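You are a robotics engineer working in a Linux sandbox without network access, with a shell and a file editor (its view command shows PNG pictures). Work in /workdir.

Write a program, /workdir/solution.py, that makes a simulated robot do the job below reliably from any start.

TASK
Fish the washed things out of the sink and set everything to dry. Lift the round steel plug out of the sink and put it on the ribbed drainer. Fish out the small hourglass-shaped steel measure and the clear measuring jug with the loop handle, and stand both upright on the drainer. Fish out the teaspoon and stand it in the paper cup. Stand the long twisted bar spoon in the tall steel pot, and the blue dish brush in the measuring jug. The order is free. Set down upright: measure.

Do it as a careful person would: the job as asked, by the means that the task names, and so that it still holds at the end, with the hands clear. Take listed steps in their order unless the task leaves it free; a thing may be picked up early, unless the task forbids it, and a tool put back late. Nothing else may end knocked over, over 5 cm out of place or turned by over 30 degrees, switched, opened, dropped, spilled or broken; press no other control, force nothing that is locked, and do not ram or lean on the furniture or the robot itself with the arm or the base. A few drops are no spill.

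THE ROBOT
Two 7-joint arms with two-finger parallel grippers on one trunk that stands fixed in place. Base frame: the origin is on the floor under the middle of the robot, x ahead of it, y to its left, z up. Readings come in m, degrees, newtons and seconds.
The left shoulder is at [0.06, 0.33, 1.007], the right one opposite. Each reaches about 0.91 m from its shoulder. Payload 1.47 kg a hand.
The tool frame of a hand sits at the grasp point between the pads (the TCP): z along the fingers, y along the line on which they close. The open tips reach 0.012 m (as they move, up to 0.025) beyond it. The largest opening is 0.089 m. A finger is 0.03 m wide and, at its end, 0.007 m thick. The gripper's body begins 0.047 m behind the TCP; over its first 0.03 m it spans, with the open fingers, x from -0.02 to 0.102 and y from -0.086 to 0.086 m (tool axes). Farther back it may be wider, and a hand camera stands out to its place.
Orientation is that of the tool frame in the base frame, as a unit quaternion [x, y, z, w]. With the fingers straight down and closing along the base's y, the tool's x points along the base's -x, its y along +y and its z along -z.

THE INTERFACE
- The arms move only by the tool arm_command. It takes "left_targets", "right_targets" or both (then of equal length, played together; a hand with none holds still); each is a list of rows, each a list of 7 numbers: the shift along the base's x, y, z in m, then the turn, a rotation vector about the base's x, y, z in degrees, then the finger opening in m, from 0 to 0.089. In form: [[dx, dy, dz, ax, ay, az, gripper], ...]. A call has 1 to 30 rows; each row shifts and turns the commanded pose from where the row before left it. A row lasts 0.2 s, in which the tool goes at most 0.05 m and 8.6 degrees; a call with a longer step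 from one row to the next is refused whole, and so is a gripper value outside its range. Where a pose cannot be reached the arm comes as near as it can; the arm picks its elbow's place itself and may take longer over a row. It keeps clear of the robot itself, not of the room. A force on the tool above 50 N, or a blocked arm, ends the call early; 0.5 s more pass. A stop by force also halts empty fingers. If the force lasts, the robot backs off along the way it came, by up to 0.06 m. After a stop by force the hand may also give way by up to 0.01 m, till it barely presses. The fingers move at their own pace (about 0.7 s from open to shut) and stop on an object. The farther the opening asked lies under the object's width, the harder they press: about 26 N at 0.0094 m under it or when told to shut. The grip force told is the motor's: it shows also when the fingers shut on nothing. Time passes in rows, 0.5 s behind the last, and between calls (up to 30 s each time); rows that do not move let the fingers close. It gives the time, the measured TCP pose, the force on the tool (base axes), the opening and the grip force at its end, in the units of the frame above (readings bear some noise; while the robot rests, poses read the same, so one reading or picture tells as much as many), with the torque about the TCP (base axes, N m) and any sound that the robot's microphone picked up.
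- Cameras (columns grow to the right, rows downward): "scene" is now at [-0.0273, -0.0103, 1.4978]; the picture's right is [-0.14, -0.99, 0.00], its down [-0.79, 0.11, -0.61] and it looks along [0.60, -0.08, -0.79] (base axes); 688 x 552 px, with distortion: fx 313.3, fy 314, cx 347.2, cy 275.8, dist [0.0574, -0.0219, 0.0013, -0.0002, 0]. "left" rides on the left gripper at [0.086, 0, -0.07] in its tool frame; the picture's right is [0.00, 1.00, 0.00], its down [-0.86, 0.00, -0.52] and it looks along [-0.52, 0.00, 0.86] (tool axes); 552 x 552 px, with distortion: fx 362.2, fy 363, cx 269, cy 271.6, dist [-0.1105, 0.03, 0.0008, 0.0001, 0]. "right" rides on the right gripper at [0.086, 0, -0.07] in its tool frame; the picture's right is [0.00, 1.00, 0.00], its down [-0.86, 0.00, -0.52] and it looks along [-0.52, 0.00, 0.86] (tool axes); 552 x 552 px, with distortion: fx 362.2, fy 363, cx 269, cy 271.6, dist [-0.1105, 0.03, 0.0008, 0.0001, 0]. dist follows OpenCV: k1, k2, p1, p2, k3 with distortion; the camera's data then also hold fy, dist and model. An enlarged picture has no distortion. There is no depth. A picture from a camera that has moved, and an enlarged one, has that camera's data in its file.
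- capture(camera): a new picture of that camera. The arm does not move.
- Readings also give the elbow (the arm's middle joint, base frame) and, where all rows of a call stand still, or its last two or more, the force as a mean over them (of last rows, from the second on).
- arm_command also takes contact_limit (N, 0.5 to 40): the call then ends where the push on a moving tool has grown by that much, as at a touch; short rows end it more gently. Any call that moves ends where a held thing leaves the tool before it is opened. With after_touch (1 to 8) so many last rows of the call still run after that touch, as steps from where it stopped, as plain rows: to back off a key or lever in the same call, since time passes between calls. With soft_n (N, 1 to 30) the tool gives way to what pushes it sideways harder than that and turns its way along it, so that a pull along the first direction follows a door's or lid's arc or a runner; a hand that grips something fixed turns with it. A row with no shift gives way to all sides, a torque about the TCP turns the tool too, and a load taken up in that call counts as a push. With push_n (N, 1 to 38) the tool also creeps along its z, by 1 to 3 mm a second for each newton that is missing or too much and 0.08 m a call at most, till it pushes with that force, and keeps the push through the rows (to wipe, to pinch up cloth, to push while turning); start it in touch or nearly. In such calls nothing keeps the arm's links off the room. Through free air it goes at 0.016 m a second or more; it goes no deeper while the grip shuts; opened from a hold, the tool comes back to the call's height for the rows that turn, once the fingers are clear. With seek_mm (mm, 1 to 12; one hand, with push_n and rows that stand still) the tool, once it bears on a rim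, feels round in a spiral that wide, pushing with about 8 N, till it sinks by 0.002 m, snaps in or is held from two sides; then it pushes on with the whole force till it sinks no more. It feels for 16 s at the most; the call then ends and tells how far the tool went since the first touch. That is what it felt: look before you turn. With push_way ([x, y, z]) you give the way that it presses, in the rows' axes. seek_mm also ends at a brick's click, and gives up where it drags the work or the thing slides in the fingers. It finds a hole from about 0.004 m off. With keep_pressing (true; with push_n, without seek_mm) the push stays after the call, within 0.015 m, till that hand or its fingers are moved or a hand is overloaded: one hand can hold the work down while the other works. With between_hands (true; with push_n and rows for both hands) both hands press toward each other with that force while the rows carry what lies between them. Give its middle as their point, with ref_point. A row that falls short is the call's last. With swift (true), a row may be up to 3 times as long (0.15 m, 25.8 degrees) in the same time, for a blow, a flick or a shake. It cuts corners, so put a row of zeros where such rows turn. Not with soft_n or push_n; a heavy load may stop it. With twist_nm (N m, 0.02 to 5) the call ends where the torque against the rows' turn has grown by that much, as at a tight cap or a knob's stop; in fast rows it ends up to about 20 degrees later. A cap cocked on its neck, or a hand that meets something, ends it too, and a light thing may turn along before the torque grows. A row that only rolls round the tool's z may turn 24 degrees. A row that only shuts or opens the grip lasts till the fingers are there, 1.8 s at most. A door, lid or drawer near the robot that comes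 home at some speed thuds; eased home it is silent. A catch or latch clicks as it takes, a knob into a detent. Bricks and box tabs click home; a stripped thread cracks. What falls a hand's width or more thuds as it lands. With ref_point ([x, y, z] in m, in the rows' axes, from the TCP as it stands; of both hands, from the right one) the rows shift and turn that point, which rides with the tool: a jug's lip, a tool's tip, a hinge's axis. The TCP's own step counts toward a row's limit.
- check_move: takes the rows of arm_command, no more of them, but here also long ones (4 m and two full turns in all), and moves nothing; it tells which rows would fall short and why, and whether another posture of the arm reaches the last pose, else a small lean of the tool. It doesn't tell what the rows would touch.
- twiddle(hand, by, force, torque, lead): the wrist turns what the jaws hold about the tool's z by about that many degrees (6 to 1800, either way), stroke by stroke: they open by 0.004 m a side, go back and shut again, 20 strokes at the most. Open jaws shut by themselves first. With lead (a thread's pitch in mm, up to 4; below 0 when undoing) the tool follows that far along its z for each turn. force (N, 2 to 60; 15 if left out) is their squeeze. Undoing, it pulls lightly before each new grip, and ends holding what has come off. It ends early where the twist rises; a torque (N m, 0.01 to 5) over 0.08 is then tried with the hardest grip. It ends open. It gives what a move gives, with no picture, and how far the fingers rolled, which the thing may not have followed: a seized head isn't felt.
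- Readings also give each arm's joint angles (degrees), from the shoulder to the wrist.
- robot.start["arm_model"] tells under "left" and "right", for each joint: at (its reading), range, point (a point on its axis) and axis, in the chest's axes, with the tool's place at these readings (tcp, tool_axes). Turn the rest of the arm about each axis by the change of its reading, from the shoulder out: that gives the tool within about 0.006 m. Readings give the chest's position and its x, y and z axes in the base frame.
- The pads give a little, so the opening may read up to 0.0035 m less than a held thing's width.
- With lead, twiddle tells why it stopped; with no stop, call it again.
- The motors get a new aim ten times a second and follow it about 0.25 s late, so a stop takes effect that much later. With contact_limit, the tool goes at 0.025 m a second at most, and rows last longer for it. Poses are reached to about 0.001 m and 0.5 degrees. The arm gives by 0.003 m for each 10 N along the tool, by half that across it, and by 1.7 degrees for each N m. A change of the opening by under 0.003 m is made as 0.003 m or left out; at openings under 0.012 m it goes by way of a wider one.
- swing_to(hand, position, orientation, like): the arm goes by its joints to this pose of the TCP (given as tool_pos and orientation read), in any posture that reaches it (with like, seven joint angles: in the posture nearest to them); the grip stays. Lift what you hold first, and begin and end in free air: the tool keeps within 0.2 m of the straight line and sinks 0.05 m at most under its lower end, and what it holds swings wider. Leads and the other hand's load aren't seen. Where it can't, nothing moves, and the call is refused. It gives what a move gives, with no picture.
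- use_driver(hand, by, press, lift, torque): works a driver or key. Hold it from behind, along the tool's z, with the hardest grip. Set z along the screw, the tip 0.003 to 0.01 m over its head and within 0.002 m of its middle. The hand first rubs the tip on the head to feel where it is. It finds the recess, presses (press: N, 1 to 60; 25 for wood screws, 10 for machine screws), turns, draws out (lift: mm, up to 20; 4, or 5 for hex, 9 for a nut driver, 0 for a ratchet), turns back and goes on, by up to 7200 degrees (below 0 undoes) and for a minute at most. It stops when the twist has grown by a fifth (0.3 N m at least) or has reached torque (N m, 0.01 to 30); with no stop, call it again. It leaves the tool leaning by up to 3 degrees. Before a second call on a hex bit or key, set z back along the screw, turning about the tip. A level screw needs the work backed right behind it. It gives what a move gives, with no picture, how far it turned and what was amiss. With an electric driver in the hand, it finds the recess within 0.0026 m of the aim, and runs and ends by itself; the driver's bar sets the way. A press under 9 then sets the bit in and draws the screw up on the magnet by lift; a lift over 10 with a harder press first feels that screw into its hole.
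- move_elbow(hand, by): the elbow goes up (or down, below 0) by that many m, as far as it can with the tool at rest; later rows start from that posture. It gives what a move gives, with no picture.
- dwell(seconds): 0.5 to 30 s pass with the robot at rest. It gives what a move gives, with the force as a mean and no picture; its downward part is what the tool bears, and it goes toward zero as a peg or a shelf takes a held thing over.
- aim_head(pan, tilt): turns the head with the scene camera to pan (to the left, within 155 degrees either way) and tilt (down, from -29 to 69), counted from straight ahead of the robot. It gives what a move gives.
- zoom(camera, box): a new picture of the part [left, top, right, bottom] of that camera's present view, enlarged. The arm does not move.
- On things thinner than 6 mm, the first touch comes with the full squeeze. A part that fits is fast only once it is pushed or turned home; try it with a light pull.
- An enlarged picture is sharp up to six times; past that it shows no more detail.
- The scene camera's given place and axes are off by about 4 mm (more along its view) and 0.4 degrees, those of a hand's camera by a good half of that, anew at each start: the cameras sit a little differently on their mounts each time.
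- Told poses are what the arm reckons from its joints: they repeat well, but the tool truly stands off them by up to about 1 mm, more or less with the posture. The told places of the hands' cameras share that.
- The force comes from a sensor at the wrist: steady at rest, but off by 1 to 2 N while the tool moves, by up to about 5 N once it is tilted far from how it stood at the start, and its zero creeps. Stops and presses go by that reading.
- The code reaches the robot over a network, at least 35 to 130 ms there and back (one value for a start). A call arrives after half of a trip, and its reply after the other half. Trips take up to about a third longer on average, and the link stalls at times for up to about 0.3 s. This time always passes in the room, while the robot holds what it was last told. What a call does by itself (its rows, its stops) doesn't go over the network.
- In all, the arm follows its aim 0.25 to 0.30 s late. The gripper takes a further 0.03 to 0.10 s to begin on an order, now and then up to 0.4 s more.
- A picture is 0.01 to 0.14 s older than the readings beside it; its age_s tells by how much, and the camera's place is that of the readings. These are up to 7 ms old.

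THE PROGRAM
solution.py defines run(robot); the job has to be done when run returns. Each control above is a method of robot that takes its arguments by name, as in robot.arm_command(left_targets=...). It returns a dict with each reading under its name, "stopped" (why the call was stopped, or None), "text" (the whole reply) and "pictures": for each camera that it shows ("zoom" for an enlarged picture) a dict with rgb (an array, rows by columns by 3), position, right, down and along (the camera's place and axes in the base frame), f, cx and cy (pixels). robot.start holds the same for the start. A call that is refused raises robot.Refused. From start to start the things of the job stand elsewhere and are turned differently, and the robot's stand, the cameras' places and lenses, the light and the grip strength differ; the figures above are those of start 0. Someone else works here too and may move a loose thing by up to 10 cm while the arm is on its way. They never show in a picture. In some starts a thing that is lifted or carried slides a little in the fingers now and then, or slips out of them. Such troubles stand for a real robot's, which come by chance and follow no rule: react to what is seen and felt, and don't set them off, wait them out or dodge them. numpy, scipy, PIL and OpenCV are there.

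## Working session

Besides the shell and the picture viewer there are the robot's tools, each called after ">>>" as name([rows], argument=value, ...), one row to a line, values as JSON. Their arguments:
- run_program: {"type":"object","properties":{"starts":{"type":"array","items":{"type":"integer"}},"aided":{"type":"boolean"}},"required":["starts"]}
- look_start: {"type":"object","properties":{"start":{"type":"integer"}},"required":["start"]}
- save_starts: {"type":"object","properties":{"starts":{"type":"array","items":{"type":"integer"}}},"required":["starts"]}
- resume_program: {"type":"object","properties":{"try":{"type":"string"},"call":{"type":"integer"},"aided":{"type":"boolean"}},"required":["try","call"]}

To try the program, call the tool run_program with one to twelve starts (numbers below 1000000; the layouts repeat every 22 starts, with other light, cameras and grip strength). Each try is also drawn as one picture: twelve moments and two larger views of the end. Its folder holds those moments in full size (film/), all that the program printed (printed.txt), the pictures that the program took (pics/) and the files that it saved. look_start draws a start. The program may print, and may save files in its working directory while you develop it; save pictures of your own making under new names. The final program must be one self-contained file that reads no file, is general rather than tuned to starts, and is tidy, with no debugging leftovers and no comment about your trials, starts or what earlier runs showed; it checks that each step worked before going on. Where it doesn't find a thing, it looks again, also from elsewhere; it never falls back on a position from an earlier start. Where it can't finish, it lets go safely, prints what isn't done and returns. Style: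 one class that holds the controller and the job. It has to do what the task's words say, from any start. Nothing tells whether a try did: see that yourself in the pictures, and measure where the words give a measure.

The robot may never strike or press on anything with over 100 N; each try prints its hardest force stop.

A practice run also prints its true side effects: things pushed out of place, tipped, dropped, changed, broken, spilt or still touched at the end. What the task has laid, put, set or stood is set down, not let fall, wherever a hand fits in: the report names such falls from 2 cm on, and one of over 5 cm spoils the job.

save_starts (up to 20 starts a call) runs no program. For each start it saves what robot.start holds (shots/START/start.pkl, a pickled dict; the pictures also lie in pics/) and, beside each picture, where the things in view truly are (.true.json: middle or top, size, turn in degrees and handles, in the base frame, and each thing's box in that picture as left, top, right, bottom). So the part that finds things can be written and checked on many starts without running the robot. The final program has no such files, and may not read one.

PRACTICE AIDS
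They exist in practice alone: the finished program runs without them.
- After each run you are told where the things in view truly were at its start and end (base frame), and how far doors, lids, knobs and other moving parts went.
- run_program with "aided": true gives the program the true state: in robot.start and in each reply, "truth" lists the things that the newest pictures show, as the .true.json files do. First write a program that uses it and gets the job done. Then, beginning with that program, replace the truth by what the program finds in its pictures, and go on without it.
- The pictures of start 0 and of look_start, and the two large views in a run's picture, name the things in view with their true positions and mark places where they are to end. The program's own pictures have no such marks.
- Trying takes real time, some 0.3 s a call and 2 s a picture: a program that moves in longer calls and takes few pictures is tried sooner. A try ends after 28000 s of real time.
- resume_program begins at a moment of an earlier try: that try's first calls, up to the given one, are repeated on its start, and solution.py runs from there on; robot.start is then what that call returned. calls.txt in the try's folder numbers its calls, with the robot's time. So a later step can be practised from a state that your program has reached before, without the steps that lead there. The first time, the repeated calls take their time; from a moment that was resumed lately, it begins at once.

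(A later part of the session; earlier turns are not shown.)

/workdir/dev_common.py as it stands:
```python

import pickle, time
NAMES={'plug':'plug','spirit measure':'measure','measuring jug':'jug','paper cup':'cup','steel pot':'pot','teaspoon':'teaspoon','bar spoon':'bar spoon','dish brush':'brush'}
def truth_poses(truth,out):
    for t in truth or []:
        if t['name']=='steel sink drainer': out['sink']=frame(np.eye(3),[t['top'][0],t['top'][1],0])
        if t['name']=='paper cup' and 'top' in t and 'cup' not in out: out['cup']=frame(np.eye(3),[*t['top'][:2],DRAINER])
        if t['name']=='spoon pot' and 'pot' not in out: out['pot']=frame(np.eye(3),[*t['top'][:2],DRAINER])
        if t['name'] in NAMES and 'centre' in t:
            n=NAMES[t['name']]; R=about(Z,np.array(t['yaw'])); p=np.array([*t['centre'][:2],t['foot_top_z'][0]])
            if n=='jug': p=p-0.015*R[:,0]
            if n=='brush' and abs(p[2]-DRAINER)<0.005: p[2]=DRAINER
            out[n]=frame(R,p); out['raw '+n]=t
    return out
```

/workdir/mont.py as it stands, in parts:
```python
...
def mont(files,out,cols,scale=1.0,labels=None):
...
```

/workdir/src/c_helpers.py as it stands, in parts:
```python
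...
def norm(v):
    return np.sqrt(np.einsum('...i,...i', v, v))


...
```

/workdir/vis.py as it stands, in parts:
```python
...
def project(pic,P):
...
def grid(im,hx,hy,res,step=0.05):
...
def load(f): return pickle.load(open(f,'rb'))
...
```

>>> run_program(starts=[1], aided=true)

```text
start 1: the program ran to its end; ended at 110 s after 92 calls; force stops 0; side effects: none; picture: runs/006_start1/film.png
truly, at the start (base frame, m): plug middle [0.586, -0.253, 0.63], turned 90.0 degrees; steel sink drainer top [0.581, 0.27, 0.895], turned -90.0 degrees; spirit measure middle [0.642, -0.171, 0.661], turned -58.0 degrees; bar spoon middle [0.381, 0.225, 0.899], turned 114.0 degrees; spoon pot top [0.574, 0.124, 0.899], turned 180.0 degrees; teaspoon middle [0.74, -0.211, 0.624], turned -100.0 degrees; paper cup top [0.541, 0.274, 0.9], turned 22.0 degrees; measuring jug middle [0.433, -0.301, 0.689], turned -146.0 degrees; dish brush middle [0.673, 0.22, 0.915], turned 95.0 degrees; jug top [0.445, -0.293, 0.621], turned -146.0 degrees; paper cup middle [0.541, 0.274, 0.951], turned 22.0 degrees; steel pot middle [0.574, 0.124, 0.96], turned 180.0 degrees
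truly, at the end (base frame, m): plug middle [0.586, -0.253, 0.63], turned 90.0 degrees; spirit measure middle [0.642, -0.171, 0.661], turned -58.0 degrees; bar spoon middle [0.381, 0.225, 0.899], turned 114.0 degrees; teaspoon middle [0.74, -0.211, 0.624], turned -100.0 degrees; paper cup top [0.541, 0.274, 0.9], turned 22.0 degrees; measuring jug middle [0.433, -0.301, 0.689], turned -146.0 degrees; dish brush middle [0.673, 0.22, 0.915], turned 95.0 degrees; jug top [0.445, -0.293, 0.621], turned -146.0 degrees; steel pot middle [0.574, 0.124, 0.96], turned 180.0 degrees; paper cup middle [0.541, 0.274, 0.951], turned 22.0 degrees
truly, parts that move: steel sink hot tap head turns from 0 (shut) to 85 (open) degrees: 0 at the start, 0 to 0 on the way, 0 at the end; steel sink cold tap head turns from 0 (shut) to 85 (open) degrees: 0 at the start, 0 to 0 on the way, 0 at the end; spray bottle trigger turns from 0 (shut) to 20 (open) degrees: -0 at the start, -0 to -0 on the way, -0 at the end
teaspoon_top left [ 52.  64.  -7.  54. -36.  40.  74.] 20.9 13.9
teaspoon_side right [ -30.   43.   32.  118.  -28.    0. -105.] 42.6 27.9
brush_top left [  1.   1.  12. 100.  -6.  56.  15.] 64.1 40.3
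brush_side left [ -26.    8.   40.   98.   -6.   62. -158.] 75.4 46.3
barspoon_top left [  -7.  -30.   -0.  126.   24.   87. -100.] 81.0 49.9
barspoon_side left [  10.  -38.   39.  140.  -12.   75. -121.] 85.1 51.8
plug_top right [  -9.   23.    4.  112.   30.   51. -115.] 99.6 61.3
plug_side right [ 23.  29.  -0. 114. -34.  42. -23.] 107.2 65.2
measure_top right [ 20.  13.  -4. 128. -21.  17.  36.] 112.5 67.4
measure_side right [  1.  27.   1. 114.  43.  38.  93.] 118.6 69.7
jug_top right [ 16.   1.  -5. 128. -12.  61. 106.] 123.8 71.8
jug_side right [ -3.  26.   0. 106.   6.  73.  52.] 129.2 73.9
cup_top left [  9. -26.   0. 119.  -4.  63.  10.] 142.4 80.4
cup_side right [ 65.  17.   1.  98. -60.  41. -34.] 159.6 89.1
pot_top right [42. 14. -2. 77.  3. 65. -5.] 165.6 91.3
pot_side right [ 64.  21.   0.  86. -48.  70. -46.] 170.5 93.3
tap left [11. 13.  2. 88. 43. 50. 78.] 184.4 102.5
deck left [  8. -12.  -1. 121.  33.  90. 108.] 195.6 106.8
deck2 left [ 26.  -8.  40. 103. -18.  91. 111.] 202.6 109.6
```

```bash
cd /workdir; cat > t2.py <<'E'
from vis import *; from mont import mont
R0='runs/006_start1/'
def sect(f,name,ax1,ax2,c,h1,h2,res,step):
    d=load(R0+f+'.pkl'); P=d['truth'][name]
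    U,V=np.meshgrid(np.arange(h1,-h1,-res),np.arange(h2,-h2,-res),indexing='ij')
    if ax2 is None:
        v=np.cross(d['pic']['position']-P[:3,3],[0,0,1]); a2=v/np.linalg.norm(v)
    else: a2=P[:3,ax2]
    Q=P[:3,3]+P[:3,:3]@c+U[...,None]*P[:3,ax1]+V[...,None]*a2
    uv=project(d['pic'],Q).astype(np.float32)
    im=cv2.remap(d['pic']['rgb'],uv[...,0],uv[...,1],cv2.INTER_CUBIC)
    im=(255*(im/255.)**0.7).astype(np.uint8)
    return grid(im,h1,h2,res,step)[...,::-1]
if __name__=='__main__':
  ims=[sect('teaspoon_top','teaspoon',1,0,[0,0,0.007],0.025,0.085,0.0001,0.01)[100:400],sect('teaspoon_side','teaspoon',2,0,[0,0,0],0.025,0.085,0.0001,0.01)[50:350],
  sect('barspoon_top','bar spoon',1,0,[0,0,0.003],0.025,0.17,0.0002,0.02),sect('barspoon_side','bar spoon',2,0,[0,0,0],0.025,0.17,0.0002,0.02),
  sect('brush_top','brush',1,0,[0,0,0.025],0.035,0.17,0.0002,0.02),sect('brush_side','brush',2,0,[0,0,0.02],0.035,0.17,0.0002,0.02)]
  cv2.imwrite('v/a.png',np.vstack([i[:,:1700] for i in ims]))
  mont([load(R0+f+'.pkl')['pic']['rgb'][...,::-1] for f in ('plug_side','measure_side','jug_top','jug_side','tap','deck')],'v/b.png',3)
E
python3 t2.py
```

```text
(no output)
```

View /workdir/v/a.png

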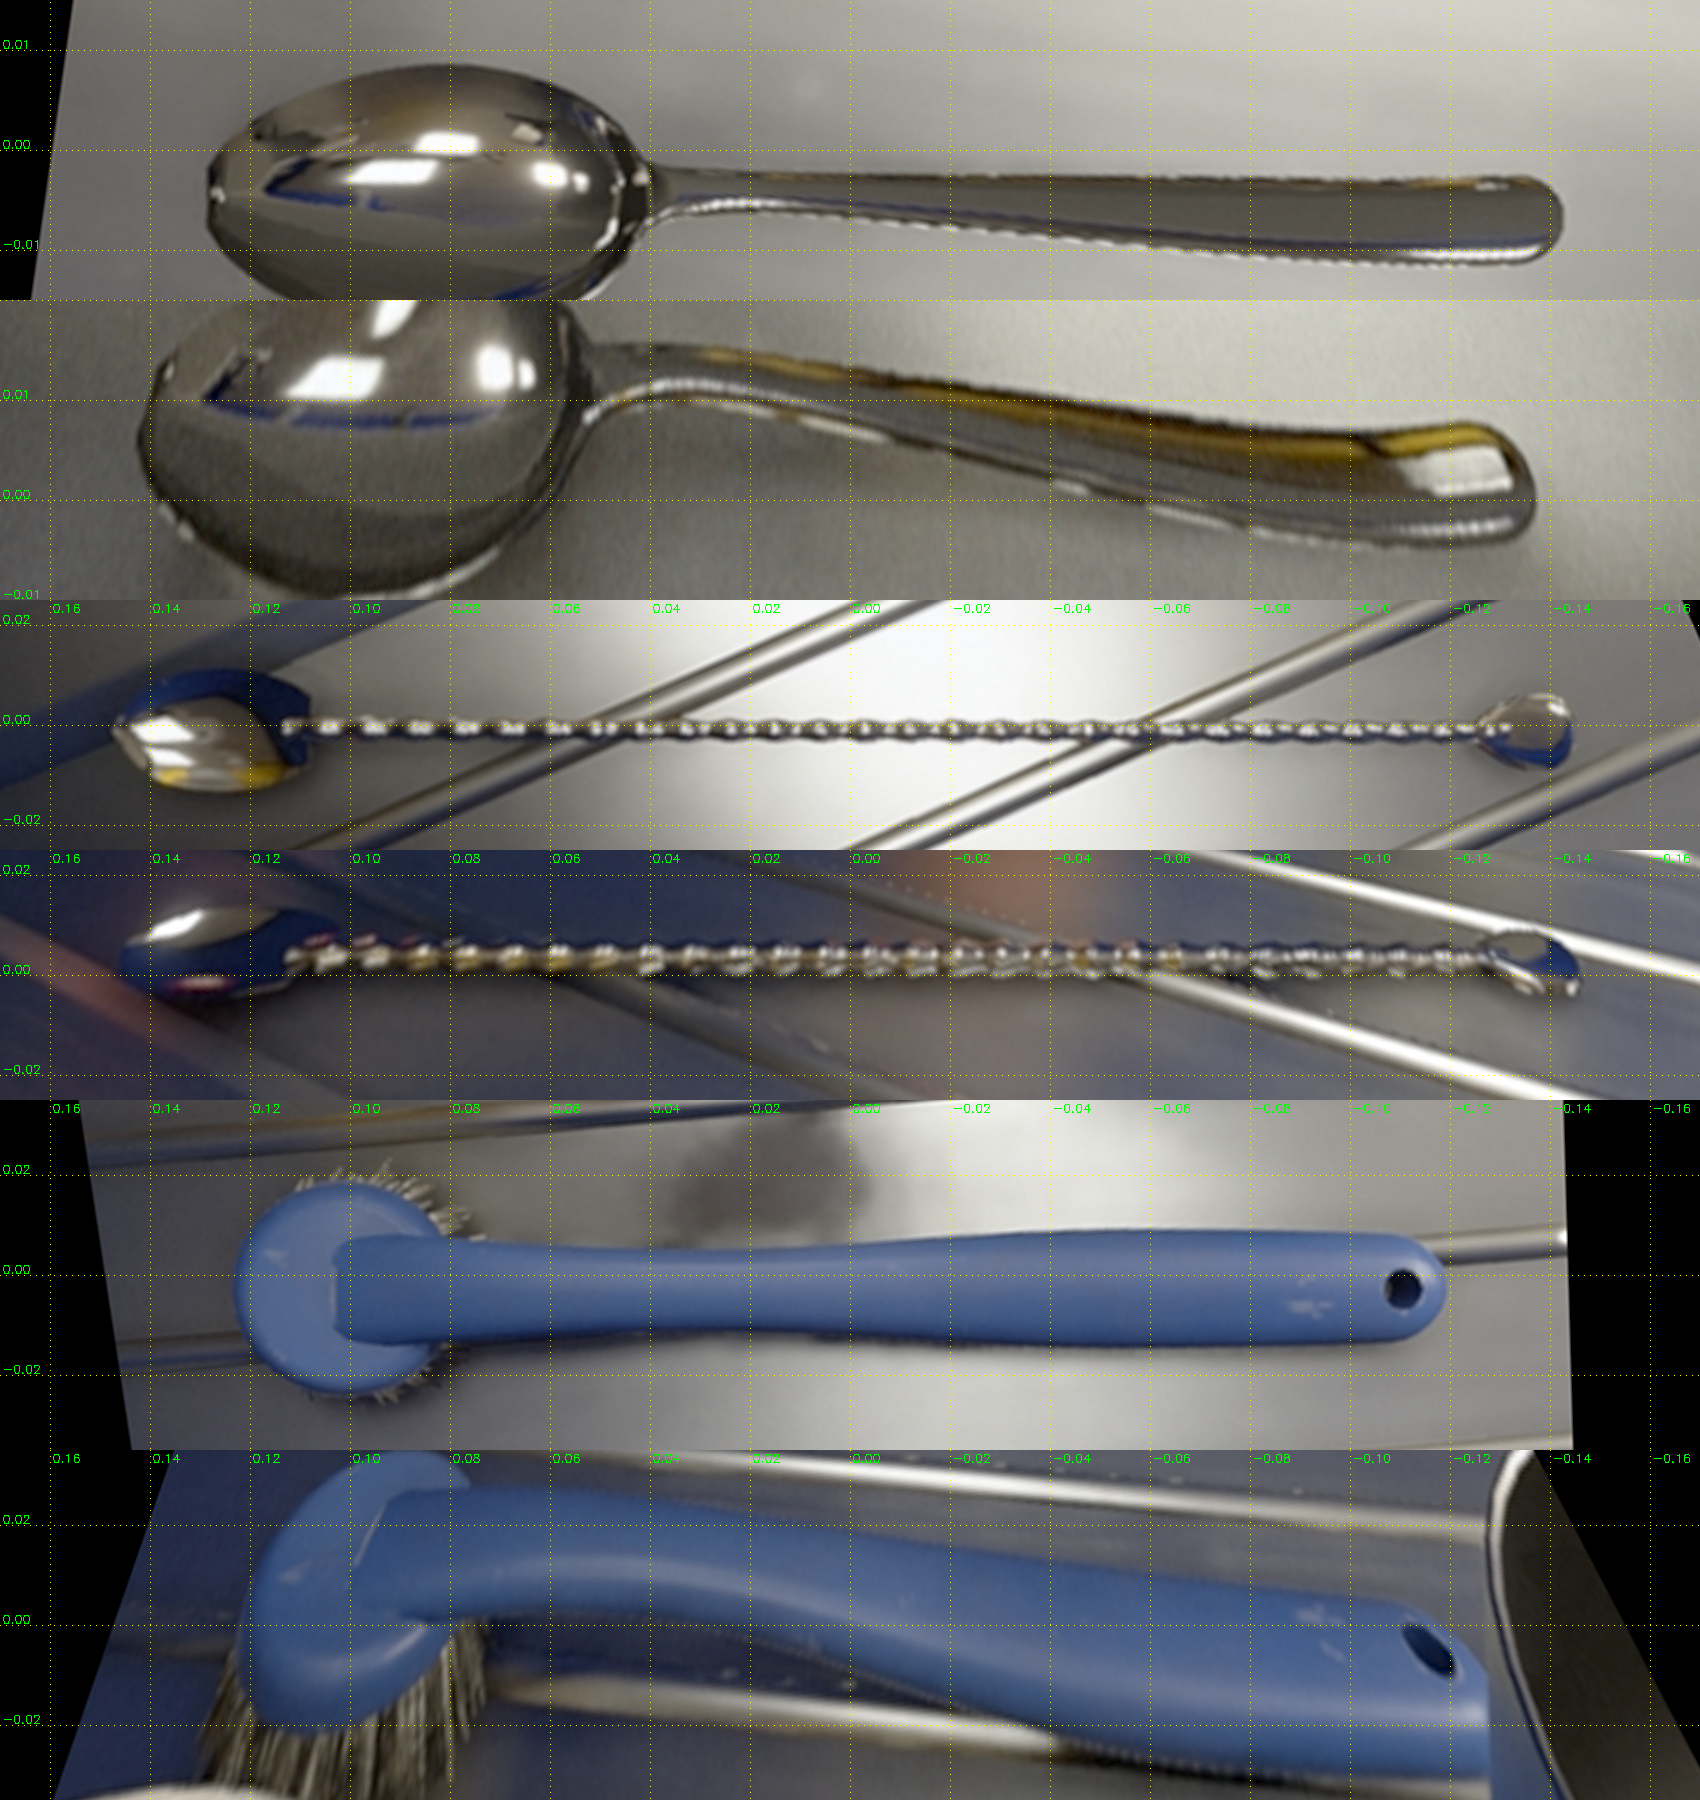

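View /workdir/v/b.png

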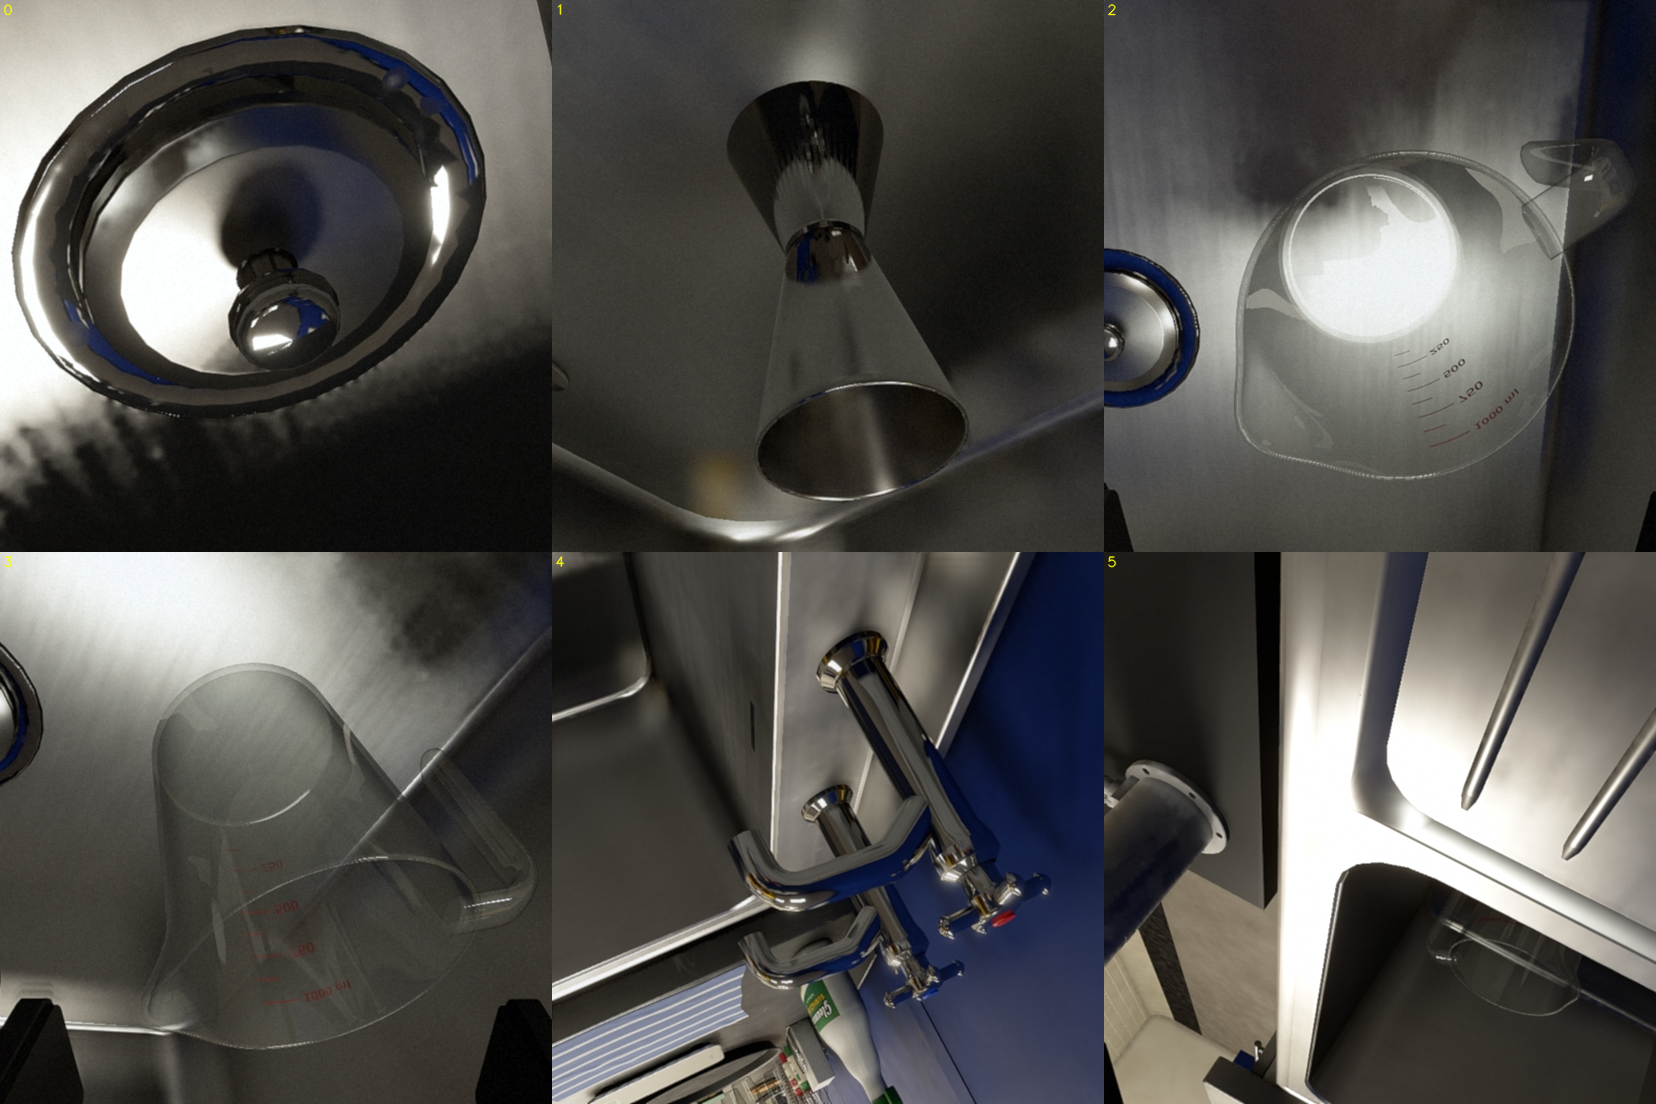

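```bash
cd /workdir
cat > t3.py <<'E'
from vis import *; from mont import mont; from t2 import sect
R0='runs/006_start1/'
ims=[sect('measure_side','measure',2,None,[0,0,0.05],0.06,0.04,0.0002,0.01),sect('cup_side','cup',2,None,[0,0,0.06],0.09,0.06,0.0003,0.01),sect('pot_side','pot',2,None,[0,0,0.06],0.09,0.06,0.0003,0.01),
 sect('jug_top','jug',0,1,[0,0,0.145],0.12,0.075,0.0004,0.02)]
d=load(R0+'tap.pkl'); D=d['truth']['sink'][:3,3]
U,V=np.meshgrid(np.arange(0.12,-0.12,-0.0004),np.arange(0.12,-0.12,-0.0004),indexing='ij')
uv=project(d['pic'],D+np.stack([0.2+V,-0.433+0*U,1.0+U],-1)).astype(np.float32)
ims.append(grid(cv2.remap(d['pic']['rgb'],uv[...,0],uv[...,1],cv2.INTER_CUBIC),0.12,0.12,0.0004,0.02)[...,::-1])
ims.append(sect('jug_side','jug',2,0,[0.02,0,0.07],0.12,0.1,0.0004,0.02))
cv2.imwrite('v/a.png',np.vstack([np.hstack([i[:600,:400] if i.shape[1]>=400 else np.pad(i[:600],((0,0),(0,400-i.shape[1]),(0,0))) for i in ims[:4]]),np.pad(np.hstack([i[:600] for i in ims[4:]]),((0,0),(0,500),(0,0)))[:,:1600]]))
E
python3 t3.py
```

```text
(no output)
```

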